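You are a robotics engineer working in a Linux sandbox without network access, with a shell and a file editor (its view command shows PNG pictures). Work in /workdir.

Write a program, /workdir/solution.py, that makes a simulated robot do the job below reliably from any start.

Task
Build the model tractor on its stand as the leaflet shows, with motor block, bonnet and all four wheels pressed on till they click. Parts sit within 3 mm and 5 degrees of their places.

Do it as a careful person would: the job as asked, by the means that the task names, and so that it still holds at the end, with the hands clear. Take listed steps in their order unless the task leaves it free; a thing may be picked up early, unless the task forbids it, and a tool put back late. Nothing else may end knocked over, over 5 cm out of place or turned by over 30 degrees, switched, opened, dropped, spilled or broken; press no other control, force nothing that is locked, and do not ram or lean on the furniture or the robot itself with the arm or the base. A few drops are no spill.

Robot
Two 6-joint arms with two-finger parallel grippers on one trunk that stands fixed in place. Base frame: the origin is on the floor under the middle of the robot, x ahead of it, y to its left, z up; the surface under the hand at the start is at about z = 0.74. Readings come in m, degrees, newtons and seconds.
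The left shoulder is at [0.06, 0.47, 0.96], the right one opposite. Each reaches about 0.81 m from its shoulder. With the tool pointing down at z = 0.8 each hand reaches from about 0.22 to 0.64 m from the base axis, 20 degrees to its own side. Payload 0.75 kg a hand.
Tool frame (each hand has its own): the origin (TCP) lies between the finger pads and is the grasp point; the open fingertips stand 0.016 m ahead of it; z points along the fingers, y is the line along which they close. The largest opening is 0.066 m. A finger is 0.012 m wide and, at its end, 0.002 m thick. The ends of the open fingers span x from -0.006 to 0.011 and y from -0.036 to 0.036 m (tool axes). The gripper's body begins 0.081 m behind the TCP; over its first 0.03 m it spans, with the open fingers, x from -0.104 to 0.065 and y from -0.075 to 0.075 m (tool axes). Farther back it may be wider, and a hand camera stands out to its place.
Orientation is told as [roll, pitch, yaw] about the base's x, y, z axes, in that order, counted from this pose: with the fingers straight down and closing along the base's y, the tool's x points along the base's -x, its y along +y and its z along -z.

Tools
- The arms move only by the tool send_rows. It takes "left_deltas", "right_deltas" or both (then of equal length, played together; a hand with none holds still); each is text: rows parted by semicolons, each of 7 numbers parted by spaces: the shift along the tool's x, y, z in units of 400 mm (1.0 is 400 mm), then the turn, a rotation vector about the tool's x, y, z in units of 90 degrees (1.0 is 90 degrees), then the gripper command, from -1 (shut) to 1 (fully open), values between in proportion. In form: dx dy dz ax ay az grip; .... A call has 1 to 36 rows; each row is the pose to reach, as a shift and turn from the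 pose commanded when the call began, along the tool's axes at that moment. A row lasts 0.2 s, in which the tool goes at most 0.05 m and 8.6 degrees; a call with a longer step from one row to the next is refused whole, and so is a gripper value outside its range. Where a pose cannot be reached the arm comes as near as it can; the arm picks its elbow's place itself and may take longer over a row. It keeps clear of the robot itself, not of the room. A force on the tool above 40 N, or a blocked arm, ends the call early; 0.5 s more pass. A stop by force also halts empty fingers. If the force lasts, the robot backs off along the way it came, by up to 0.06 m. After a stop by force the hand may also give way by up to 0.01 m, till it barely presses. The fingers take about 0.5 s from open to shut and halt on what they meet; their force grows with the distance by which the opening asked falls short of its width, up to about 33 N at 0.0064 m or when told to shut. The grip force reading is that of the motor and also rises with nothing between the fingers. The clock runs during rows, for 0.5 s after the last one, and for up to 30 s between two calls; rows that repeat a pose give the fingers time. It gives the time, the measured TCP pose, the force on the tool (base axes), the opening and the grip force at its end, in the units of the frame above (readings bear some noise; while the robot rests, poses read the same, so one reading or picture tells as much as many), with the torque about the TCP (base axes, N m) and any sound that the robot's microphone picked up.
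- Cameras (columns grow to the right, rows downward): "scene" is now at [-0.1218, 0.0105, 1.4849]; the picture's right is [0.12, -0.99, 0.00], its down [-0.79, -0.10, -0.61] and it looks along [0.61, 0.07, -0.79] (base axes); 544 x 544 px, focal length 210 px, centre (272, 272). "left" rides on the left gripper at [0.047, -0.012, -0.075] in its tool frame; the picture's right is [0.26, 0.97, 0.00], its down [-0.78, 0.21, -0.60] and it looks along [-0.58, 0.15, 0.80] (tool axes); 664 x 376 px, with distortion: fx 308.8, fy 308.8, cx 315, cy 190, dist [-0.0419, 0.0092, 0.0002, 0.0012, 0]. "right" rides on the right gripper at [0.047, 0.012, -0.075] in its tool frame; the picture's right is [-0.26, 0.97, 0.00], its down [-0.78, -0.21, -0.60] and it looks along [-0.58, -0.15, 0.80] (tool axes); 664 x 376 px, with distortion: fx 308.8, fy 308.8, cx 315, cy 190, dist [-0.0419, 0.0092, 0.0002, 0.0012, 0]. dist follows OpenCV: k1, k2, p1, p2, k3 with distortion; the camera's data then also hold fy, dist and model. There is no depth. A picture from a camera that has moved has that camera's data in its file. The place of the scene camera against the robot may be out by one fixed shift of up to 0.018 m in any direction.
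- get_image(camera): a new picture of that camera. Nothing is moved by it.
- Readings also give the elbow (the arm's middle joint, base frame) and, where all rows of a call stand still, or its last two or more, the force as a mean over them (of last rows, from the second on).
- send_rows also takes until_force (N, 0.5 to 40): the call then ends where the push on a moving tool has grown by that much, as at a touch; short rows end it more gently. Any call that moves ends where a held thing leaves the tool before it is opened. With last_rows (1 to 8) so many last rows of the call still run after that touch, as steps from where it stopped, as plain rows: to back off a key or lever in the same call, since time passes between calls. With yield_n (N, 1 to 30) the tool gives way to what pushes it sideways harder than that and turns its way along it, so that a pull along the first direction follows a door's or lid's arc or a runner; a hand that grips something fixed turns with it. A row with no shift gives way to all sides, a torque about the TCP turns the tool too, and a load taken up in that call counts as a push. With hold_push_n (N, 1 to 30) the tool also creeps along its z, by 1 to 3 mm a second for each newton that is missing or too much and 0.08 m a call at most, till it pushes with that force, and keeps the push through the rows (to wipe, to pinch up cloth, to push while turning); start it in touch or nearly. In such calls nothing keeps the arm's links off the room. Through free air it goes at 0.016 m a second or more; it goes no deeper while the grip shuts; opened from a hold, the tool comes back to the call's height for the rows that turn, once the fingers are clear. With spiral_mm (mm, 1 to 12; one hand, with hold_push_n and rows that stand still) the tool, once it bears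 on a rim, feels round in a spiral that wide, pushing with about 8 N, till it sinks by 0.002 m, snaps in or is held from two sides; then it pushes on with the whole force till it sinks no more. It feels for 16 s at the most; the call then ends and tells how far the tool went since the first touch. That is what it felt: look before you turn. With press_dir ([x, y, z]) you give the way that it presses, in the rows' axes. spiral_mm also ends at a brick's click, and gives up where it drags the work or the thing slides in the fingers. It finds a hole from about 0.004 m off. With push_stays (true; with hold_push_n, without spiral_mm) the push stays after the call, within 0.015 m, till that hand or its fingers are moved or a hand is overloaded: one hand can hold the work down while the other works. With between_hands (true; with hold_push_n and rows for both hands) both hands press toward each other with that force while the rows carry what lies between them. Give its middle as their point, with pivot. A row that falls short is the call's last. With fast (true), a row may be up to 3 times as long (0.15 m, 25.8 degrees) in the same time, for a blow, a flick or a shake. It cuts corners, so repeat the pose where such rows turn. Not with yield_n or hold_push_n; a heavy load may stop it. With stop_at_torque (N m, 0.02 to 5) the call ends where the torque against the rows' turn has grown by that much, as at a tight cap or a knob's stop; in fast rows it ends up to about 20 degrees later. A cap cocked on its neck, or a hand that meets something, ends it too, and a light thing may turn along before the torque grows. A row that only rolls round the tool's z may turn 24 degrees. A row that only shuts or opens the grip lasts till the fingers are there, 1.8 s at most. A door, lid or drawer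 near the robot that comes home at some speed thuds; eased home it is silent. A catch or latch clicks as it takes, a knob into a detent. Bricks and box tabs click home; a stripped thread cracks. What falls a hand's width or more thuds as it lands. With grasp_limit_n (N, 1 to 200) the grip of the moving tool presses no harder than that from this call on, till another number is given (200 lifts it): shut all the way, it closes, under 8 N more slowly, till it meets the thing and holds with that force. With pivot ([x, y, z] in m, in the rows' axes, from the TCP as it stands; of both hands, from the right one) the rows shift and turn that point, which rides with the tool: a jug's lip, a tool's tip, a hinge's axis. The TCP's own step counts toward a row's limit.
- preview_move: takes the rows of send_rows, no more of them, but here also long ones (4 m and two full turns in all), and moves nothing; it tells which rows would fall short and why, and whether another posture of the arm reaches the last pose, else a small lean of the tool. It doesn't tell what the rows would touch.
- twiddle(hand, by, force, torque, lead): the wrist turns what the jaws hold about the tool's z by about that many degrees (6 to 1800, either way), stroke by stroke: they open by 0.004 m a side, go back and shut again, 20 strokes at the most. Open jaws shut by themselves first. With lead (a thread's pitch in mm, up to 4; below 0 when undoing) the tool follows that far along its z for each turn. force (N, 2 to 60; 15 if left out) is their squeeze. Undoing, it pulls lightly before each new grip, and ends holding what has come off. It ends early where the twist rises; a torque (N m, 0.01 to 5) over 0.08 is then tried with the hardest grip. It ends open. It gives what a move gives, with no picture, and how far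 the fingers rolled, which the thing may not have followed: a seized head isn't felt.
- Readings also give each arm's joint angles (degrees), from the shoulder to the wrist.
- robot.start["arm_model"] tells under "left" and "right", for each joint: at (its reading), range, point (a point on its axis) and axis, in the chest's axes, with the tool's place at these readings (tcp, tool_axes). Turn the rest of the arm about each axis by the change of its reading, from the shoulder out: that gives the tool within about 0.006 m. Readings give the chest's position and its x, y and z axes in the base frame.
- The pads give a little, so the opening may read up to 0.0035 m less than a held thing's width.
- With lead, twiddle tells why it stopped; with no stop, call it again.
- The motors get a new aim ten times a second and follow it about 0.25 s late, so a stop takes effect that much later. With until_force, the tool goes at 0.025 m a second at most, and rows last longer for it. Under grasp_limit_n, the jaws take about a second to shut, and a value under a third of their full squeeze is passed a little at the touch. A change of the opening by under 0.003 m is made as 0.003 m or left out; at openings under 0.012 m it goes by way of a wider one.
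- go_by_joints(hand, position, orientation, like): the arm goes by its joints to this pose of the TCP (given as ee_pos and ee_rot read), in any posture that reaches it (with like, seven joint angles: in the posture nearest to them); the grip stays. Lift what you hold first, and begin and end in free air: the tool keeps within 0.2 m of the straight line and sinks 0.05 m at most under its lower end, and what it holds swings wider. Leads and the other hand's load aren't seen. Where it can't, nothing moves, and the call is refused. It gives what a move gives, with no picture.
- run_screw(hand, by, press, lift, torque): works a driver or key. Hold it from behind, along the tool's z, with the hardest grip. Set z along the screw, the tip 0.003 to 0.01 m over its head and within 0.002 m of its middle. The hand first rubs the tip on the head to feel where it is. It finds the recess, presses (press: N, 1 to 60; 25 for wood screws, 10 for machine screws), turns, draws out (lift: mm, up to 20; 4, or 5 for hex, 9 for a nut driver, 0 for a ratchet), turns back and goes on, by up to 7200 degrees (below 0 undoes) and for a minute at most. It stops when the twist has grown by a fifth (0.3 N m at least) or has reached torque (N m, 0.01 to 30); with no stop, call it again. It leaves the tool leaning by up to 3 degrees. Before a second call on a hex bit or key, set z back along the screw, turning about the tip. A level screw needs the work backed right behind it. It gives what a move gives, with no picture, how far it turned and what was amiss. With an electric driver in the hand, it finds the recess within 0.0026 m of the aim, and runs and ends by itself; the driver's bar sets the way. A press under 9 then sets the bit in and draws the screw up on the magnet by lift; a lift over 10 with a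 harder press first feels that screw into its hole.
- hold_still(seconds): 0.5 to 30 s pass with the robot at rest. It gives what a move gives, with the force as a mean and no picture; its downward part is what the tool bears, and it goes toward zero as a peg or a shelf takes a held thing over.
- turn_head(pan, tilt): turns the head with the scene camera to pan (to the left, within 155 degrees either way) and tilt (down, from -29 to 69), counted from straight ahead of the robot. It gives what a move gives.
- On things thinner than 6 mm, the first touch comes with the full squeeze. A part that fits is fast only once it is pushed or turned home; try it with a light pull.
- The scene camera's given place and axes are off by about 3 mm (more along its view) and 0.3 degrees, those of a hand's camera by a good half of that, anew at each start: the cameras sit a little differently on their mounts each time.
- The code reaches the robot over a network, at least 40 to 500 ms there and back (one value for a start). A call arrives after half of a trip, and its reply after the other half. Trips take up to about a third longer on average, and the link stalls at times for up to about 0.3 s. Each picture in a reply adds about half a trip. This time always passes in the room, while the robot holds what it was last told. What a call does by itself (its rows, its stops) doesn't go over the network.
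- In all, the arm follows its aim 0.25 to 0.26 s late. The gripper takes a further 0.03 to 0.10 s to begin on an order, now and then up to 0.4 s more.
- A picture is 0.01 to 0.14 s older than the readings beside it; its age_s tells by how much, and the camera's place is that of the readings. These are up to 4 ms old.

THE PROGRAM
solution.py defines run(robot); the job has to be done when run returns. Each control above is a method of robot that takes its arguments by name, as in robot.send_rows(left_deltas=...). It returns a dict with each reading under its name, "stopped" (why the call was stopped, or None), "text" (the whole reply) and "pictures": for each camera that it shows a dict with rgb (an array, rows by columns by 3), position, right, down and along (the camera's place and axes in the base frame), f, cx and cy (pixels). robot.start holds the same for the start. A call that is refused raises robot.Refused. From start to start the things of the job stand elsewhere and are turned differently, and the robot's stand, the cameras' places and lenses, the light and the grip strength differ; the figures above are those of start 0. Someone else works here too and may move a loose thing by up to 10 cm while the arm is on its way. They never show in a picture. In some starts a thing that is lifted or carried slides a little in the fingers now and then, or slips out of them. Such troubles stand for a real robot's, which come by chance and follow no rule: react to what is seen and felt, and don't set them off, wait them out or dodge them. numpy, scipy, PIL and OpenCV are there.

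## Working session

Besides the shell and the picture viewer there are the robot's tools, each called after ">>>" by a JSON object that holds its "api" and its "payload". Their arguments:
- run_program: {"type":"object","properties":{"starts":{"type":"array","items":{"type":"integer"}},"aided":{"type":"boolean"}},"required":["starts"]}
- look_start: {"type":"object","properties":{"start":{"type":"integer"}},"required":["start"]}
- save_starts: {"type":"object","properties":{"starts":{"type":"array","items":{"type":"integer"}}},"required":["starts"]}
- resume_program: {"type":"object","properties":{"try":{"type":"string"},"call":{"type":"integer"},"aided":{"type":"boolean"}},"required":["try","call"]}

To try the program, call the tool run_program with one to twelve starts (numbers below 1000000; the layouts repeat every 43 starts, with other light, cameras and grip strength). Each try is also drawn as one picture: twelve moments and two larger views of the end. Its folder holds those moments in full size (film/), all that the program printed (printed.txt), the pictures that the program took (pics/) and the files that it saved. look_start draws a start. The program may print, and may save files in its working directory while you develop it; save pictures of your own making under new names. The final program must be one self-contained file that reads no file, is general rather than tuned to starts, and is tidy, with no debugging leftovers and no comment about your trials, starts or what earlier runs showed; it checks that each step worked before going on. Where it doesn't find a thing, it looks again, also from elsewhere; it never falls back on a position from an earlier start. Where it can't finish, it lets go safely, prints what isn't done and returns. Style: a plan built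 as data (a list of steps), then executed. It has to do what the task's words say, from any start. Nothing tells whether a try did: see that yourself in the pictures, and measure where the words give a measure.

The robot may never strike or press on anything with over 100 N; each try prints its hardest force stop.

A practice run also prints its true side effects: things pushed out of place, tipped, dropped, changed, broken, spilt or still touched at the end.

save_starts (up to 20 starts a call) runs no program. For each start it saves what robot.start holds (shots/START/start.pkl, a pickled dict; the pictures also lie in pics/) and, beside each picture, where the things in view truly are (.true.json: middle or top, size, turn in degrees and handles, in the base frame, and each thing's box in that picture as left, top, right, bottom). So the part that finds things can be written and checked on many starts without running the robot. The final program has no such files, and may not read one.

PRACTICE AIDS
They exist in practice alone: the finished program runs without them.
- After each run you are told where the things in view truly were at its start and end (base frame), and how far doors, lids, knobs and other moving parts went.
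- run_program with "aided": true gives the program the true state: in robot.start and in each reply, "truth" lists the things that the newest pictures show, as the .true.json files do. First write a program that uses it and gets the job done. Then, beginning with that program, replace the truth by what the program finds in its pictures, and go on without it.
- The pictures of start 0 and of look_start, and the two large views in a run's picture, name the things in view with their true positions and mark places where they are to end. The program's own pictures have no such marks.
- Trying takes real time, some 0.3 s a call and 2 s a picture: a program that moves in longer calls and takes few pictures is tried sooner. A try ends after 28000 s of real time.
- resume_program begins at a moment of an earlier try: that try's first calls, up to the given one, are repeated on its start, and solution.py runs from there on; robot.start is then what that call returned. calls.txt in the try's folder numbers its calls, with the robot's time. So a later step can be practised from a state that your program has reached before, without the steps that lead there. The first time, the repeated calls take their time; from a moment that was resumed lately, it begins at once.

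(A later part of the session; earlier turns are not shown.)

```bash
cd /workdir && cat src/c1_models.py src/h_search.py
```

```text
# ---------------------------------------------------------------- the kit
# The tractor's axes: x to its front, y to its left, z up from the table under the middle of the stand.
# Each part has its origin on its socket face and goes on along its own -z.

SIDES = (1, -1)


def slab(x0, x1, half_width, z0, z1, colour, radius=0.0):
    return box(x0, x1, -half_width, half_width, z0, z1, colour, radius)


def socket(x, y, radius=2.7):
    return spot((x, y, 0), -Z, radius, 'black', 10)


def tube(points, radius, colour):
    return [rod(a, b, radius, colour) for a, b in zip(points, points[1:])]


def chassis():
    solids = [slab(-105.0, 105.0, 62.0, 0, 8.0, 'blue', 0.4), slab(-9, 75.9, 12.9, 52.8, 66.0, 'frame', 1),
              slab(73, 96.5, 12.0, 48.6, 56.0, 'frame', 0.8), slab(-93.3, -8.7, 15.2, 52.1, 80.2, 'frame', 2.8),
              slab(-105.4, -93, 4.8, 56.0, 59.0, 'black', 0.5), slab(54.3, 62.3, 33.0, 44.0, 52.0, 'frame', 0.8),
              peg(5.0, 0, 66), peg(41.0, 0, 66, 4.0), peg(-54.6, 0, 80), peg(-66.6, 0, 80)]
    for x in (-61.0, 26.0):
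        solids += [lathe((x, 0, 8), Z, [(0, 11.3), (4.8, 6.0)], 'steel', 20), rod((x, 0, 12), (x, 0, 53), 5.8, 'steel')]
    for side in SIDES:
        out = side * Y
        solids += [box(-75.0, -47.0, side * 13, side * 34.7, 74.3, 80.2, 'frame', 0.8),
                   box(-32.8, -8.4, side * 15, side * 32.5, 57.5, 59.9, 'black', 0.4),
                   lathe((-61, 0, 66), out, [(15, 10.7), (35.0, 8.0)], 'frame', 18),
                   lathe((-61, 0, 66), out, [(35, 6.0), (37.6, 6.0)], 'steel', 18),
                   lathe((58.3, 0, 48), out, [(32, 5.9), (35.0, 5.9)], 'steel', 18),
                   peg(-61, side * 38.0, 66, 3, 16.5, out), peg(58.3, side * 36.0, 48, 3, 9.6, out)]
        solids += [peg(x, side * y, z) for x, y, z in ((64.3, 7.1, 66), (87.7, 6.6, 56), (-20.0, 6.8, 80),
                                                       (-86.3, 9.1, 80), (-69.1, 27.3, 80), (-53.0, 27.3, 80))]
    return solids


def motor():
    solids = [slab(-28.8, 28.8, 11.9, 0, 22.0, 'grey', 1.2), slab(-26.6, 26.6, 9.7, 20, 30.0, 'grey', 1.2),
              peg(15.0, 0, 30, 3.0), peg(-15.0, 0, 30, 2.0), socket(18, 0, 4.1), socket(-18, 0),
              rod((-20.8, 11.8, 19.1), (20.8, 11.8, 19.1), 2.1, 'copper'),
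              rod((-23.7, 11.2, 7.0), (-8.0, 11.2, 7.0), 3.0, 'black'), rod((15.9, 11.3, 3.1), (15.9, 11.3, 12.4), 2.7, 'cream')]
    return solids + [rod((x, 11.8, 19), (x, 11.8, 25.2), 1.5, 'copper') for x in np.linspace(-19.3, 19.3, 4)]


def grille():
    solids = [slab(-7.7, 7.7, 15.0, 0, 30.0, 'cream', 1.2), slab(7.5, 8.6, 11.8, 3.2, 27.2, 'bars')]
    for side in SIDES:
        solids += [lathe((0, side * 18.2, 21.0), X, [(2.2, 0.7), (5.4, 3.3), (8.1, 3.6)], 'black'), socket(0, side * 7.1)]
    return solids


COLUMN = shift(-4.9, 0, 30) @ turn(Y, -24.2) @ shift(z=6.1)


def dash():
    column = [lathe((0, 0, 0), Z, [(-8, 4.1), (0, 4.1)], 'black'), peg(0, 0, 0)]
    return [slab(-9.9, 9.9, 14.9, 0, 30.0, 'teal', 1.8), slab(-10.3, -9.9, 11.9, 17.2, 26.8, 'bars'),
            lathe((4.6, -8.7, 30), Z, [(0, 2.0), (1.6, 2.0)], 'steel'), socket(0, 6.8), socket(0, -6.8),
            *(solid.at(COLUMN) for solid in column)]


def bonnet():
    def section(x, half_width, height, radius):
        shoulder = [(x, half_width - radius + radius * np.cos(t), height - radius + radius * np.sin(t))
                    for t in np.radians([0, 30, 60, 90])]
        half = [(x, half_width, 0)] + shoulder
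        return half + [(x, -y, z) for x, y, z in half[::-1]]

    sections = [section(-40.5, 16.0, 14.0, 5.6), section(34.0, 16.0, 14.0, 5.6), section(37.3, 15.5, 13.2, 5.6),
                section(39.7, 14.2, 11.0, 4.5), section(40.5, 12.4, 8.0, 2.8)]
    stripes = [box(-36.0, 32.0, side * 15.9, side * 16.4, 3.0, 5.5, 'cream') for side in SIDES]
    return [Solid(np.array(sections, float), 'teal'), peg(-16.3, -4.6, 14), peg(18.7, 4.6, 14),
            socket(6.5, 0, 3.2), socket(-23.5, 0, 2.2), *stripes]


def wheel(radius, width, rim, bevel):
    tread = [(0, radius - bevel), (bevel, radius), (width - bevel, radius), (width, radius - bevel)]
    return [lathe((0, 0, 0), Z, tread, 'black', 36), spot((0, 0, 0), -Z, rim, 'cream', 28),
            spot((0, 0, width), Z, rim, 'cream', 28), spot((0, 0, -0.2), -Z, 3.1, 'black')]


def rear_wheel():
    return wheel(41.8, 21.0, 27.0, 4.0)


def front_wheel():
    return wheel(23.9, 13.0, 15.5, 2.6)


def ballast():
    plates = [box(-8.9, 8.9, y - 2.3, y + 2.3, 0, 17.8, 'yellow', 0.6) for y in np.linspace(-14.7, 14.7, 6)]
    return plates + [slab(-8.2, 8.2, 16, 0, 16.2, 'yellow'), socket(0, 6.6), socket(0, -6.6)]


def seat():
    back = slab(-2.5, 2.5, 13.8, 0, 17.0, 'brown', 1.9).at(shift(-12.3, 0, 18.0) @ turn(Y, -2.6))
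    return [slab(-11.4, 11.4, 7.9, 0, 12.5, 'black', 0.8), slab(-13.1, 13.2, 15.0, 12.5, 18.6, 'brown', 2.5), back]


def mudguard():
    outer, inner = ([(r * np.sin(t), r * np.cos(t) - 13.8) for t in np.radians(np.linspace(-35.5, 35.5, 9))]
                    for r in (48.2, 46.6))
    roof = [prism([inner[i], outer[i], outer[i + 1], inner[i + 1]], 7.1, 24.6, 'teal') for i in range(8)]
    return [box(-13.9, 13.9, -7.1, 7.1, 0, 14.6, 'teal', 1), prism(inner + [(12.5, 0), (-12.5, 0)], 7.1, 8.9, 'teal'),
            lathe((0, 15.7, 34.4), Z, [(0, 1.9), (1.6, 1.9)], 'orange'), socket(8, 0), socket(-8, 0), *roof]


def roll_bar():
    half = [(16.1, 10), (16.1, 34.0), (21.6, 46.5), (21.6, 70.8), (19.8, 75.2), (15.4, 77.0)]
    points = [(0, y, z) for y, z in half] + [(0, -y, z) for y, z in half[::-1]]
    return [slab(-5.0, 5.0, 19.1, 0, 10.8, 'black', 0.6), *tube(points, 2.8, 'black')]


def steering_wheel():
    rim = [(14.7 * np.cos(t), 14.7 * np.sin(t), 15.4) for t in np.linspace(0, 2 * np.pi, 19)]
    return [lathe((0, 0, 0), Z, [(0, 4.9), (11.7, 4.9)], 'black', 16), *tube(rim, 1.5, 'black')]


def air_cleaner():
    return [lathe((0, 0, 0), Z, [(0, 5.8), (15.2, 5.8)], 'red', 18), socket(0, 0),
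            lathe((0, 0, 0), Z, [(15.1, 7.9), (20.4, 7.9), (21.4, 5.5), (22.0, 2)], 'red', 18)]


def exhaust():
    return [lathe((0, 0, 0), Z, [(0, 6.1), (27.4, 6.1), (30.9, 2.5)], 'pipe', 16),
            lathe((0, 0, 0), Z, [(30.9, 2.5), (47.6, 2.5)], 'pipe'), socket(0, 0)]


def fingers(gap):
    """Both fingers in the tool's axes."""
    tip, middle, root = ([(x0, inner, z), (x1, inner, z), (x1, outer, z), (x0, outer, z)] for z, x0, x1, inner, outer in
                         ((16.4, -2.0, 8.0, 0, 1.7), (-30, -18.5, 17.6, 4.5, 21.3), (-70, -33.0, 26.1, 8.3, 34.5)))
    finger = [Solid(np.array([tip, middle]), 'black'), Solid(np.array([middle, root]), 'black'),
              lathe((15.2, 6, -53.2), Y, [(0, 13.3), (18.9, 13.3)], 'black', 16)]
    return [solid.at(np.diag([1, side, 1, 1]) @ shift(y=gap / 2)) for side in SIDES for solid in finger]


def hand(gap):
    """Fingers, rail, camera, motor housing and wrist."""
    return fingers(gap) + [slab(-36, 36, 78, -135, -70, 'black'), slab(25, 68, 28, -92, -60, 'black'),
                           slab(-108, -30, 35, -160, -81, 'black'), slab(-38, 38, 38, -240, -130, 'black')]


# ---------------------------------------------------------------- finding the parts


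def from_above(picture, height):
    """The pixel of each cell of the table at this height, and which cells the picture shows."""
    points = apply(inverse(picture.pose), np.dstack([CELLS, np.full(CELLS.shape[:2], height)]))
    pixels = picture.project(points)
    distance = np.linalg.norm(points, axis=2)
    shown = picture.shows(pixels, distance + 150) & (points[..., 2] > 0.6 * distance) & (distance < 450)
    shown &= picture.pose[2, 3] - height > 0.5 * distance
    return np.where(shown[..., None], pixels, 0).astype(np.float32), shown


def blurred(image, sigma):
    return cv2.GaussianBlur(image.astype(np.float32), (0, 0), sigma)


def corner_strength(picture):
    """High where sharp edges of several directions lie close together, as on a part and not on a shadow or a rim."""
    field = edge_field(np.log(picture.rgb + 40), 0.2) * cv2.erode(np.isinf(picture.blocked).astype(np.float32), np.ones((7, 7)))[..., None]
    strength = np.linalg.norm(field, axis=2)
    return blurred(strength ** 2, 9) - np.linalg.norm(blurred(field * strength[..., None], 9), axis=2)


class Ground:
    """The table from above: where it is bare, where the boards lie, and where a part may be set down."""

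    def __init__(self):
        self.seen, self.bare, self.wood, self.plain = np.zeros((4, *CELLS.shape[:2]), np.float32)

    def add(self, picture):
        pixels, shown = from_above(picture, (TABLE + BOARD) / 2)
        tones = picture.tones(picture.sample(pixels))
        bare, wood = (likeness(cv2.blur(tones, (2, 2)), COLOUR_NAMES.index(name)) > 0.12 for name in ('table', 'wood'))
        even = abs(tones[..., 0] - cv2.medianBlur(tones[..., 0], 5)) < 0.1
        for tally, cells in ((self.seen, True), (self.bare, bare), (self.wood, wood), (self.plain, (bare | wood) & even)):
            tally += shown & cells

    def most(self, tally, share=0.5):
        return (tally > share * self.seen).astype(np.uint8)

    @property
    def front(self):
        """The x of the table's near edge."""
        share = (self.bare + self.wood).sum(1) / (self.seen.sum(1) + 30)
        return CELLS[np.argmax(np.convolve(share > 0.5, np.ones(5))[4:] == 5), 0, 0] + CELL

    @property
    def boards(self):
        """The cells that the boards cover, with their rims."""
        wood = cv2.morphologyEx(self.most(self.wood), cv2.MORPH_OPEN, np.ones((7, 7)))
        outlines = cv2.findContours(wood, cv2.RETR_EXTERNAL, cv2.CHAIN_APPROX_SIMPLE)[0]
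        boards = np.zeros_like(wood)
        for outline in sorted(outlines, key=cv2.contourArea)[-2:]:
            cv2.fillConvexPoly(boards, np.rint(cv2.boxPoints(cv2.minAreaRect(outline))).astype(np.int32), 1)
        return cv2.dilate(boards, None) > 0

    def heights(self):
        """How low a hand may go over each cell. It stays high over the far corners, which are no part of the job."""
        boards = self.boards
        across = CELLS[0, boards.any(0), 1]
        outside = (CELLS[..., 1] > across.max(initial=300) + 20) | (CELLS[..., 1] < across.min(initial=-300) - 60)
        return np.where(outside & (CELLS[..., 0] > self.front + 255), TABLE + 100, np.where(boards, BOARD, TABLE))

    def level_room(self):
        """For each cell, how far the plain ground of one height reaches round it."""
        plain = self.most(self.plain, 0.6) & (CELLS[..., 0] > self.front) & (self.heights() < TABLE + 50)
        boards = self.boards
        levels = (~boards, cv2.erode(boards.astype(np.uint8), np.ones((7, 7))))
        return sum(cv2.distanceTransform(plain & level, cv2.DIST_L2, 5) for level in levels) * CELL


def candidates(pictures, kind, front, count):
    """Places on the table where a small thing with the colours of this kind shows in all views, the likeliest first."""
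    colour, corners, seen = np.zeros((3, *CELLS.shape[:2]), np.float32)
    for picture in pictures:
        pixels, shown = from_above(picture, BOARD + 8)
        shown &= CELLS[..., 0] > front
        colour[shown] += colour_evidence(picture.tones(picture.sample(pixels)[shown]))[:, kind.model.main_colour].clip(0)
        corners += np.sqrt(cv2.remap(corner_strength(picture), pixels, None, cv2.INTER_LINEAR).clip(0)) * shown
        seen += shown
    colour, corners = (blurred(tally / (seen + 0.3), 2.5) for tally in (colour, corners))
    colour, corners = ((tally - blurred(tally, 12)).clip(0) for tally in (colour, corners))
    strength = corners * (colour + 0.05) * np.interp(CELLS[..., 0], front + np.array([370, 440]), (1, 0))
    peaks = np.argwhere((strength == cv2.dilate(strength, np.ones((15, 15)))) & (strength > 1e-4))
    return [np.r_[CELLS[tuple(peak)], BOARD + 8] for peak in sorted(peaks, key=lambda peak: -strength[tuple(peak)])[:count]]


def best_views(pictures, point, reach, count):
    """The pictures that show most of a ball round the point, from nearest."""
    ball = point + reach * unit(np.array(list(itertools.product((-1, 0, 1), (-1, 0, 1), (0, 1))), float))

    def worth(picture):
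        seen = apply(inverse(picture.pose), ball)
        distance = np.linalg.norm(point - picture.pose[:3, 3])
        return (picture.shows(picture.project(seen), distance + 150) & (seen[:, 2] > 0)).mean() ** 3 * 250 / distance

    return [picture for picture in sorted(pictures, key=worth)[::-1][:count] if worth(picture) > 0.08]


def socket_evidence(picture, kind, where):
    """From -1 to 1: whether the sockets that should face the camera show as dark spots."""
    facing = -unit(apply(inverse(where), picture.pose[:3, 3]))[2]
    if facing < 0.3 or not kind.sockets:
        return 0.0

    def brightness(points, percentile):
        return np.percentile(picture.sample(picture.pixels_of(apply(where, points))[None]).mean(2), percentile) + 10

    contrasts = [np.log(brightness(middle + circle(5.5, 16), 50) / brightness(middle + circle(1.3, 8), 30))
                 for middle in kind.sockets]
    return facing * np.clip(np.mean(contrasts) / 0.3 - 1, -1, 1)


@dataclass
class Sighting:
    """A pose that may explain some pictures, and the share of its edges that they show."""
    score: float
    pose: np.ndarray
    support: float = 0.0


def ranked(sightings):
    return sorted(sightings, key=lambda sighting: -sighting.score)


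class Search:
    """Seeks how a part of one kind lies near a point, in the two pictures that show that place best."""

    def __init__(self, pictures, kind, point):
        self.kind, self.model, self.point = kind, kind.model, point
        self.pictures = best_views(pictures, point, self.model.reach, 2)
        self.windows = [Window(picture, apply(inverse(picture.pose), point), 1.3 * self.model.reach + 25,
                               max(1.4, self.model.reach / 15)) for picture in self.pictures]

    def slid(self, where):
        """Slides a pose to its best place in each picture, and puts it where those lines of sight meet."""
        middle = apply(where, self.model.middle)
        lowest = apply(where, self.model.extremes)[:, 2].min()
        weight, pull, scores = np.outer(Z, Z) * 0.08, Z * 0.08 * (middle[2] - lowest + BOARD - 4), []
        for picture, window in zip(self.pictures, self.windows):
            score, in_camera = window.match(self.model, inverse(picture.pose) @ where)
            sight = picture.pose[:3, :3] @ unit(apply(in_camera, self.model.middle))
            across = np.eye(3) - np.outer(sight, sight)
            weight, pull, scores = weight + across, pull + across @ picture.pose[:3, 3], scores + [score]
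        return Sighting(np.mean(scores), moved(where, np.linalg.solve(weight, pull) - middle))

    def climbed(self, sighting):
        sighting = self.slid(sighting.pose)
        for degrees, axis in itertools.product((18, 11, 6), np.eye(3)):
            middle = shift(*apply(sighting.pose, self.model.middle))
            turned = [middle @ turn(axis, side * degrees) @ inverse(middle) @ sighting.pose for side in SIDES]
            sighting = ranked([sighting, *map(self.slid, turned)])[0]
        return sighting

    def polished(self, where):
        """Fits a pose to the edges, and tells how well it then explains the pictures."""
        model, (main, *rest) = self.model, self.pictures
        loose, slack = (adjoint(shift(*model.middle)) @ spread(*by) @ adjoint(shift(*model.middle)).T for by in ((5, 12), (1, 1)))
        where = main.pose @ fit_edges(main, model, inverse(main.pose) @ where, loose, (8, 6, 5, 4, 3), more_pictures=rest).in_camera
        fits = [fit_edges(picture, model, inverse(picture.pose) @ where, slack, (3, 2)) for picture in self.pictures]
        scores = [Window(picture, apply(fit.in_camera, model.middle), model.reach + 5, max(0.8, model.reach / 30))
                  .match(model, fit.in_camera, slide=False)[0] for picture, fit in zip(self.pictures, fits)]
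        support = sum(fit.support * fit.edges for fit in fits) / max(1, sum(fit.edges for fit in fits))
        sockets = sum(socket_evidence(picture, self.kind, picture.pose @ fit.in_camera) for picture, fit in zip(self.pictures, fits))
        upright = 1.1 if where[2, 2] > 0.85 else 1.0
        return Sighting(np.mean(scores) * (0.3 + support) * upright * (1 + 0.2 * sockets), where, support)

    def guesses(self, count):
        """The best few of the poses in which the part can rest, turned all ways."""
        turns = [turn(Z, yaw) @ lying for lying, _ in self.kind.rests for yaw in range(0, 360, 20)] if self.pictures else []
        tries = ranked(self.slid(self.kind.standing(turned, *self.point[:2], BOARD)) for turned in self.kind.unlike(turns, 10))
        distinct = self.kind.unlike([guess.pose for guess in tries], 35)[:count]
        return [guess for guess in tries if any(guess.pose is where for where in distinct)]

    def refined(self, guesses):
        climbs = ranked(map(self.climbed, guesses))
        return ranked(self.polished(guess.pose) for guess in climbs[:3] + guesses)[0]

    def right_way_round(self, sighting):
        """Compares all the ways in which the part could fill much the same space. The best comes first."""
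        for _ in range(3):
            ways = ranked([sighting] + [self.polished(sighting.pose @ flip) for flip in self.kind.flips])
            if ways[0].score < 1.05 * sighting.score:
                break
            sighting = ways[0]
        return ways
```

```bash
cd /workdir && cat src/c0_colours.py src/d_vision.py; cat dev/k7.py dev/lib.py dev/ck.py; ls runs | tail -20
```

```text
# ---------------------------------------------------------------- what the things look like

# Log brightness, log red over green and log green over blue against the table's white: mean and spread of each.
COLOURS = {
    'blue': (-0.75, 0.45, -0.09, 0.06, -0.26, 0.07),
    'frame': (-0.75, 0.50, 0.00, 0.035, -0.05, 0.045),
    'black': (-1.40, 0.45, 0.07, 0.07, 0.05, 0.10),
    'steel': (-0.60, 0.55, 0.02, 0.11, 0.05, 0.10),
    'teal': (-0.80, 0.45, -0.70, 0.30, -0.02, 0.06),
    'grey': (-0.52, 0.35, 0.035, 0.045, 0.01, 0.07),
    'cream': (-0.45, 0.42, 0.10, 0.05, 0.25, 0.08),
    'yellow': (-0.60, 0.45, 0.29, 0.10, 0.90, 0.25),
    'brown': (-1.08, 0.40, 0.44, 0.11, 0.22, 0.11),
    'red': (-0.85, 0.40, 0.75, 0.16, 0.45, 0.18),
    'copper': (-1.05, 0.35, 0.40, 0.14, 0.28, 0.16),
    'orange': (-0.55, 0.35, 0.30, 0.18, 0.38, 0.22),
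    'bars': (-1.00, 0.50, 0.11, 0.08, 0.20, 0.15),
    'pipe': (-0.70, 0.35, 0.06, 0.07, 0.07, 0.11),
    'table': (-0.05, 0.35, 0.00, 0.025, 0.00, 0.035),
    'wood': (-0.18, 0.35, 0.15, 0.035, 0.24, 0.055),
}
COLOUR_NAMES = list(COLOURS)
COLOUR_MEANS = np.array(list(COLOURS.values()), np.float32)[:, 0::2]
COLOUR_SPREADS = np.array(list(COLOURS.values()), np.float32)[:, 1::2]


COLOUR_PEAKS = (COLOUR_SPREADS[-1].prod() / COLOUR_SPREADS.prod(1)) ** 0.25
# ---------------------------------------------------------------- pictures

TABLE, BOARD = 740.0, 749.0


class Picture:
    """A camera picture with its lens, its colours measured against white, and where it was taken from."""

    def __init__(self, data):
        self.rgb = np.array(data['rgb'], np.float32)
        self.height, self.width = self.rgb.shape[:2]
        self.focal = data['f']
        self.matrix = np.array([[data['f'], 0, data['cx']], [0, data.get('fy', data['f']), data['cy']], [0, 0, 1.0]])
        self.lens = np.array(data.get('dist', np.zeros(5)), float)
        self.read_pose = squared_up([data['right'], data['down'], data['along']], np.array(data['position']) * 1000)
        self.pose = self.read_pose
        self.white = np.full(3, 200.0, np.float32)
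        self.blocked = np.full((self.height, self.width), np.inf, np.float32)

    def project(self, points):
        """Pixels of points given in the camera's axes."""
        flat = points[..., :2] / np.maximum(points[..., 2:], 1.0)
        x, y = flat[..., 0], flat[..., 1]
        k1, k2, p1, p2, k3 = self.lens
        r = np.minimum(x * x + y * y, 3.0)
        swell = 1 + r * (k1 + r * (k2 + r * k3))
        bent = np.stack([x * swell + 2 * p1 * x * y + p2 * (r + 2 * x * x),
                         y * swell + 2 * p2 * x * y + p1 * (r + 2 * y * y)], -1)
        return bent * self.matrix.diagonal()[:2] + self.matrix[:2, 2]

    def rays(self, pixels):
        flat = cv2.undistortPoints(np.asarray(pixels, float).reshape(-1, 1, 2), self.matrix, self.lens)[:, 0]
        return unit(np.c_[flat, np.ones(len(flat))])

    def shows(self, pixels, distance=1000.0, margin=3):
        """Which pixels lie in the picture and, at that distance, are not behind anything known."""
        u = np.clip(np.rint(pixels[..., 0]).astype(int), 0, self.width - 1)
        v = np.clip(np.rint(pixels[..., 1]).astype(int), 0, self.height - 1)
        inside = (u >= margin) & (u < self.width - margin) & (v >= margin) & (v < self.height - margin)
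        return inside & (self.blocked[v, u] > distance)

    def block(self, model, where):
        """Notes how far away a known thing is in each pixel that it covers."""
        in_camera = inverse(self.pose) @ where
        corners = self.project(apply(in_camera, model.corners))
        left, top = np.maximum(corners.min(0) - 8, 0).astype(int)
        right, bottom = np.minimum(corners.max(0) + 8, (self.width, self.height)).astype(int)
        if right > left + 2 and bottom > top + 2 and apply(in_camera, model.corners)[:, 2].max() > 0:
            grid = np.mgrid[top:bottom:2, left:right:2][::-1].transpose(1, 2, 0) + 0.5
            depth = model.cast(inverse(in_camera)[:3, 3], self.rays(grid) @ in_camera[:3, :3])[0].astype(np.float32)
            depth = depth.reshape(grid.shape[:2]).repeat(2, 0).repeat(2, 1)[:bottom - top, :right - left]
            patch = self.blocked[top:bottom, left:right]
            np.minimum(patch, cv2.erode(depth, np.ones((5, 5))), out=patch)

    def without(self, things):
        """A copy in which these things count as blocking the view."""
        picture = copy.copy(self)
        picture.blocked = self.blocked.copy()
        for thing in things:
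            picture.block(thing.model, thing.pose)
        return picture

    def pixels_of(self, points):
        return self.project(apply(inverse(self.pose), points))

    def ground(self, pixels, height=TABLE):
        """Where the rays through these pixels meet a level plane."""
        rays = self.rays(pixels) @ self.pose[:3, :3].T
        return self.pose[:3, 3] + rays * ((height - self.pose[2, 3]) / np.minimum(rays[:, 2:], -0.01))

    def grid(self, step):
        return np.mgrid[step // 2:self.height:step, step // 2:self.width:step][::-1].transpose(1, 2, 0)

    def sample(self, pixels):
        return cv2.remap(self.rgb, pixels.astype(np.float32), None, cv2.INTER_LINEAR, borderMode=cv2.BORDER_REPLICATE)

    def restore_red(self):
        """Where the red is clipped, gives warm colours the red that goes with their green and blue."""
        red, green, blue = np.moveaxis(self.rgb / self.white, -1, 0)
        warmth = np.clip(0.6 * np.log((green + 0.05) / (blue + 0.05)), 0, 0.15)
        clipped = np.clip((self.rgb[..., 0] - 238) / 10, 0, 1)
        self.rgb[..., 0] += clipped * np.maximum(green * np.exp(warmth) - red, 0) * self.white[0]

    def tones(self, rgb):
        """Log brightness and two log colour ratios against white."""
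        r, g, b = np.moveaxis(np.log((rgb + 6) / (self.white + 6) + 0.03), -1, 0)
        return np.stack([(r + g + b) / 3, r - g, g - b], -1)


def likeness(tones, colours, shade=0.0):
    """From 0 to 1: how well tones fit the colours with these indices, which may lie in some shade."""
    miss = tones - COLOUR_MEANS[colours]
    miss[..., 0] -= np.clip(miss[..., 0], -shade, 0)
    miss /= COLOUR_SPREADS[colours]
    return (1 + (miss * miss).sum(-1) / 8) ** -3


def colour_evidence(tones):
    """For each colour, the log odds against the table and the boards."""
    fits = likeness(tones[..., None, :], np.arange(len(COLOURS))) * COLOUR_PEAKS
    return np.log((fits + 0.02) / (fits[..., -2:].max(-1, keepdims=True) + 0.02)).astype(np.float32)


@dataclass
class Edges:
    """Visible edge points of a model, in its own axes, with the colours on either side."""
    points: np.ndarray
    across: np.ndarray
    inner: np.ndarray
    outer: np.ndarray
    trust: np.ndarray
    source: tuple


def visible_edges(picture, model, in_camera, others=(), spacing=3.0):
    """others: (model, pose in the camera) of things that may hide the model or lie behind it."""
    eye = inverse(in_camera)[:3, 3]
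    points, across, outline, edge, share = model.edges(eye, spacing / picture.focal)
    seen = apply(in_camera, points)
    keep = picture.shows(picture.project(seen), np.linalg.norm(seen, axis=1) - 1.5) & (seen[:, 2] > 25)
    points, across, outline, edge, share = (a[keep] for a in (points, across, outline, edge, share))
    owner = model.owner[edge]
    rays = points + across * 0.2 - eye
    distance = np.linalg.norm(rays, axis=1)
    rays = unit(rays)
    depth, hit, normal = model.cast(eye, rays, owner)
    inner, outer = model.colours[owner], np.where(hit < 0, -1, model.colours[hit])
    for other, other_in_camera in others:
        relative = inverse(other_in_camera) @ in_camera
        other_depth, other_hit, _ = other.cast(apply(relative, eye), rays @ relative[:3, :3].T)
        outer = np.where(other_depth < depth, other.colours[other_hit], outer)
        depth = np.minimum(depth, other_depth)
    outer = np.where(outline, outer, inner)
    flush = np.einsum('eij,ej->ei', model.sides[edge], normal).max(1) > 0.9
    seam = outline & (outer == inner) & (depth < distance + 1.5) & flush
    keep = (depth > distance - 0.8 - model.radii[owner]) & ~seam
    trust = np.where(outer == inner, np.where(outline, 0.5, 0.35), 1.0)
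    return Edges(points[keep], across[keep], inner[keep], outer[keep], trust[keep], (edge[keep], share[keep]))


def match_edges(picture, edges, in_camera, span):
    """Seeks each edge within span pixels across itself. Gives the offsets, their worth and their Jacobian."""
    seen = apply(in_camera, edges.points)
    pixels = picture.project(seen)
    nudged = [picture.project(seen + axis * 0.01) for axis in in_camera[:3, :3].T]
    moves = (np.stack(nudged, -1) - pixels[..., None]) / 0.01
    sight = unit(edges.points - inverse(in_camera)[:3, 3])
    along = unit(np.einsum('nij,nj->ni', moves, np.cross(sight, edges.across)))
    normal = along[:, ::-1] * [1, -1]
    normal *= np.sign(np.einsum('ni,nij,nj->n', normal, moves, edges.across))[:, None]
    steps = np.arange(-span - 3, span + 4)
    line = pixels[:, None] + normal[:, None] * steps[:, None]
    rgb = sum(picture.sample(line + along[:, None] * side) for side in (-1.2, 0, 1.2)) / 3
    slope = np.linalg.norm(rgb[:, 2:] - rgb[:, :-2], axis=2)[:, 1:-1]
    before, here, after = slope[:, :-2], slope[:, 1:-1], slope[:, 2:]
    fine = 0.5 * (before - after) / np.minimum(before - 2 * here + after, -1e-6)
    offsets = steps[3:-3] + np.clip(fine, -0.5, 0.5)
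    contrast = here / (rgb[:, 3:-3].mean(2) + 40)
    worth = contrast ** 2 / (contrast ** 2 + 0.15 ** 2) * ((here >= before) & (here > after))
    tones = picture.tones(rgb)
    inside = likeness(tones, edges.inner[:, None], 0.7)
    outside = np.where(edges.outer[:, None] < 0, 1 - 0.8 * likeness(tones, edges.inner[:, None]),
                       likeness(tones, edges.outer[:, None], 0.7))
    worth *= (0.1 + 0.9 * np.sqrt(inside[:, 1:-5])) * (0.1 + 0.9 * np.sqrt(outside[:, 5:-1]))
    worth *= picture.shows(line[:, 3:-3], np.linalg.norm(seen, axis=1)[:, None] - 1.5)
    best = (worth * np.exp(-(offsets / span) ** 2)).argmax(1)
    rows = np.arange(len(best))
    gradient = np.einsum('ni,nij->nj', normal, moves)
    return offsets[rows, best], worth[rows, best], np.c_[gradient, np.cross(edges.points, gradient)]


@dataclass
class Fit:
    """A model's pose in the camera, how firmly the edges hold it, and the share of them that was found."""
    in_camera: np.ndarray
    information: np.ndarray
    support: float
    edges: int


def fit_edges(picture, model, expected, covariance, spans, start=None, others=(), more_pictures=()):
    """Draws the model onto the picture's edges, held toward the expected pose by the covariance."""
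    fit = Fit(expected if start is None else start, np.zeros((6, 6)), 0.0, 0)
    prior = np.linalg.inv(covariance)
    for span in spans:
        matches = []
        for view in (picture, *more_pictures):
            in_view = inverse(view.pose) @ picture.pose @ fit.in_camera
            edges = visible_edges(view, model, in_view, others)
            if len(edges.points) >= 8:
                matches.append((*match_edges(view, edges, in_view, span), edges.trust))
        if not matches:
            return Fit(fit.in_camera, np.zeros((6, 6)), 0.0, 0)
        offsets, worth, jacobian, trust = map(np.concatenate, zip(*matches))
        worth = worth * trust
        pull = prior @ untwist(inverse(fit.in_camera) @ expected)
        step = np.zeros(6)
        for pass_number in range(1, 6):
            weights = worth / (1 + ((offsets - jacobian @ step) / max(0.8, span / pass_number)) ** 2) ** 2
            weights *= 2 / np.sqrt(1 + weights.sum() / 4)
            information = (jacobian.T * weights) @ jacobian
            step = np.linalg.solve(information + prior + spread(0.1, 60), (jacobian.T * weights) @ offsets + pull)
        found = worth * np.exp(-(offsets - jacobian @ step) ** 2 / 1.5)
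        fit = Fit(fit.in_camera @ twist(step), information, found.sum() / trust.sum(), len(worth))
    return fit


# ---------------------------------------------------------------- searching a picture


def edge_field(image, scale):
    """Edge strength from 0 to 1 as a vector at twice the edge's angle."""
    across, down = (cv2.Sobel(image, cv2.CV_32F, dx, 1 - dx, scale=0.25) for dx in (1, 0))
    strength = (across * across + down * down).sum(2) + scale ** 2
    return np.dstack([(across * across - down * down).sum(2), 2 * (across * down).sum(2)]) / strength[..., None]


class Window:
    """The picture round one line of sight, as evidence for each colour and for edges."""

    def __init__(self, picture, centre, half_width, cell):
        self.axes, self.cell = swing(Z, unit(centre)), float(cell)
        self.half, self.pitch = int(half_width / cell), cell / np.linalg.norm(centre)
        steps = np.arange(-self.half, self.half + 1) * self.pitch
        self.rays = apply(self.axes, unit(np.dstack([*np.meshgrid(steps, steps), np.ones((len(steps),) * 2)])))
        pixels = picture.project(self.rays * 1000)
        blurred = cv2.GaussianBlur(picture.rgb, (0, 0), max(0.5, 0.45 * self.pitch * picture.focal))
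        rgb = cv2.remap(blurred, pixels.astype(np.float32), None, cv2.INTER_LINEAR)
        shown = cv2.erode(picture.shows(pixels, np.linalg.norm(centre) + 150).astype(np.float32), None)[..., None]
        self.evidence = colour_evidence(picture.tones(rgb)) * shown
        self.edges = cv2.GaussianBlur(edge_field(np.log(rgb + 40), 0.15) * shown, (0, 0), 0.7)

    def match(self, model, in_camera, slide=True):
        """The best score for the model, slid across the window if asked, and its pose there."""
        middle = apply(in_camera, model.middle)
        reach = min(self.half, int(model.reach / np.linalg.norm(middle) / self.pitch) + 3) if slide else self.half
        if slide:
            in_camera = swing(unit(middle), self.axes[:3, 2]) @ in_camera
        rays = self.rays[self.half - reach:self.half + reach + 1, self.half - reach:self.half + reach + 1]
        _, hit, normal = model.cast(inverse(in_camera)[:3, 3], rays.reshape(-1, 3) @ in_camera[:3, :3])
        colour = np.where(hit < 0, -1, model.colours[hit]).reshape(rays.shape[:2])
        used = np.unique(model.colours)
        layers = (colour[..., None] == used).astype(np.float32)
        drawing = np.dstack([layers, 0.25 * normal.reshape(rays.shape) * (colour[..., None] >= 0)]).astype(np.float32)
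        template = np.dstack([layers * self.cell ** 2, edge_field(drawing, 0.4) * self.cell * 12])
        image = np.dstack([self.evidence[..., used], self.edges])
        scores = sum(cv2.matchTemplate(image[..., i], template[..., i], cv2.TM_CCORR) for i in range(image.shape[2]))
        row, column = np.unravel_index(scores.argmax(), scores.shape)
        return scores.max(), swing(self.axes[:3, 2], self.rays[row + reach, column + reach]) @ in_camera
import sys; sys.path.insert(0,'/workdir/dev')
from lib import *
exec(src()); np.set_printoptions(precision=1,suppress=True,linewidth=170)
start=pickle.load(open('/workdir/shots/2/start.pkl','rb')); B=Belief(); arms=[Arm(n,start,B) for n in('left','right')]
print(arms[0].shoulder,arms[0].upper,arms[0].fore,arms[0].hand,np.degrees(arms[0].lowest),np.degrees(arms[0].highest))
solids=list(CHASSIS.model.solids); stages=[]
for s in PLAN:
    for p in s.places:
        if s.kind is BALLAST: shell=Model(solids).shell; P=p
        solids=solids+[x.at(p) for x in s.kind.model.solids]
C=shift(350,0,TABLE); sp=Space([apply(C,shell)],np.full(CELLS.shape[:2],TABLE),700)
for g in BALLAST.grasps:
    t=C@P@g.tool
    if t[2,2]>-.3: continue
    h=hand_model(g.width+4); r=[sp.room(h,n) for n in(t,t@shift(z=-22),moved(t,Z*14))]
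    if min(r)>-1.5: print(g.width,g.cost,g.tool[:3,3],t[:3,2],t[:3,0],np.array(r),[np.array([a.spare(n) for n in(t,t@shift(z=-30),moved(t,Z*30))]) for a in arms])
import pickle,sys,os,time,json,glob,types
D='/workdir/'
def src(*pre):
    return ''.join(open(f).read() for f in sorted(glob.glob(D+'src/*.py')) if os.path.basename(f)[0] in pre or not pre)
sys.path.insert(0,D+'dev')
from sheet import sheet,lab
def loadlog(run): return pickle.load(open(glob.glob(D+f'runs/{run}*/log.pkl')[0],'rb'))
import sys; sys.path.insert(0,'/workdir/dev')
from lib import *
exec(src()); np.set_printoptions(precision=1,suppress=True,linewidth=170)
def restore(run,call):
    class U(pickle.Unpickler):
        def persistent_load(s, k): return None if k == 'robot' else globals()[k]
    return U(open(glob.glob(f'/workdir/runs/{run}/ck_{call}.pkl')[0], 'rb')).load()
def cks(run): return sorted(int(f.split('ck_')[1][:-4]) for f in glob.glob(f'/workdir/runs/{run}/ck_*.pkl'))
def groundpic(b):
    g=b.ground; s=g.seen+.01; im=np.dstack([g.bare/s*255,(g.bare+.7*g.wood)/s*255,(g.bare+g.wood)/s*255]).clip(0,255).astype(np.uint8); im[g.seen==0]=(80,0,0)
    bd=g.boards.astype(np.uint8); im[(bd-cv2.erode(bd,None))>0]=(0,0,255)
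    lr=g.level_room(); im2=cv2.cvtColor((lr*4).clip(0,255).astype(np.uint8),cv2.COLOR_GRAY2BGR); im2[g.most(g.plain,.6)==0]=(0,0,120)
    for t in b.things: im2[cell_of(apply(t.pose,t.model.shell))]=(0,255,0)
    return [np.ascontiguousarray(i[::-1,::-1]) for i in(im,im2)]
if __name__=='__main__':
    ims=[]
    for run in sys.argv[1:]:
        b=restore(run,cks(run)[0]); ims+=groundpic(b); print(run,b.ground.front)
    sheet(ims,2,720)
007_start25
007_start6
008_start25
009_start20
009_start3
009_start35
009_start39
009_start5
009_start8
010_start2
010_start4
011_start2
011_start3
011_start4
012_start2
012_start3
013_start2
013_start3
013_start4
013_start9
```

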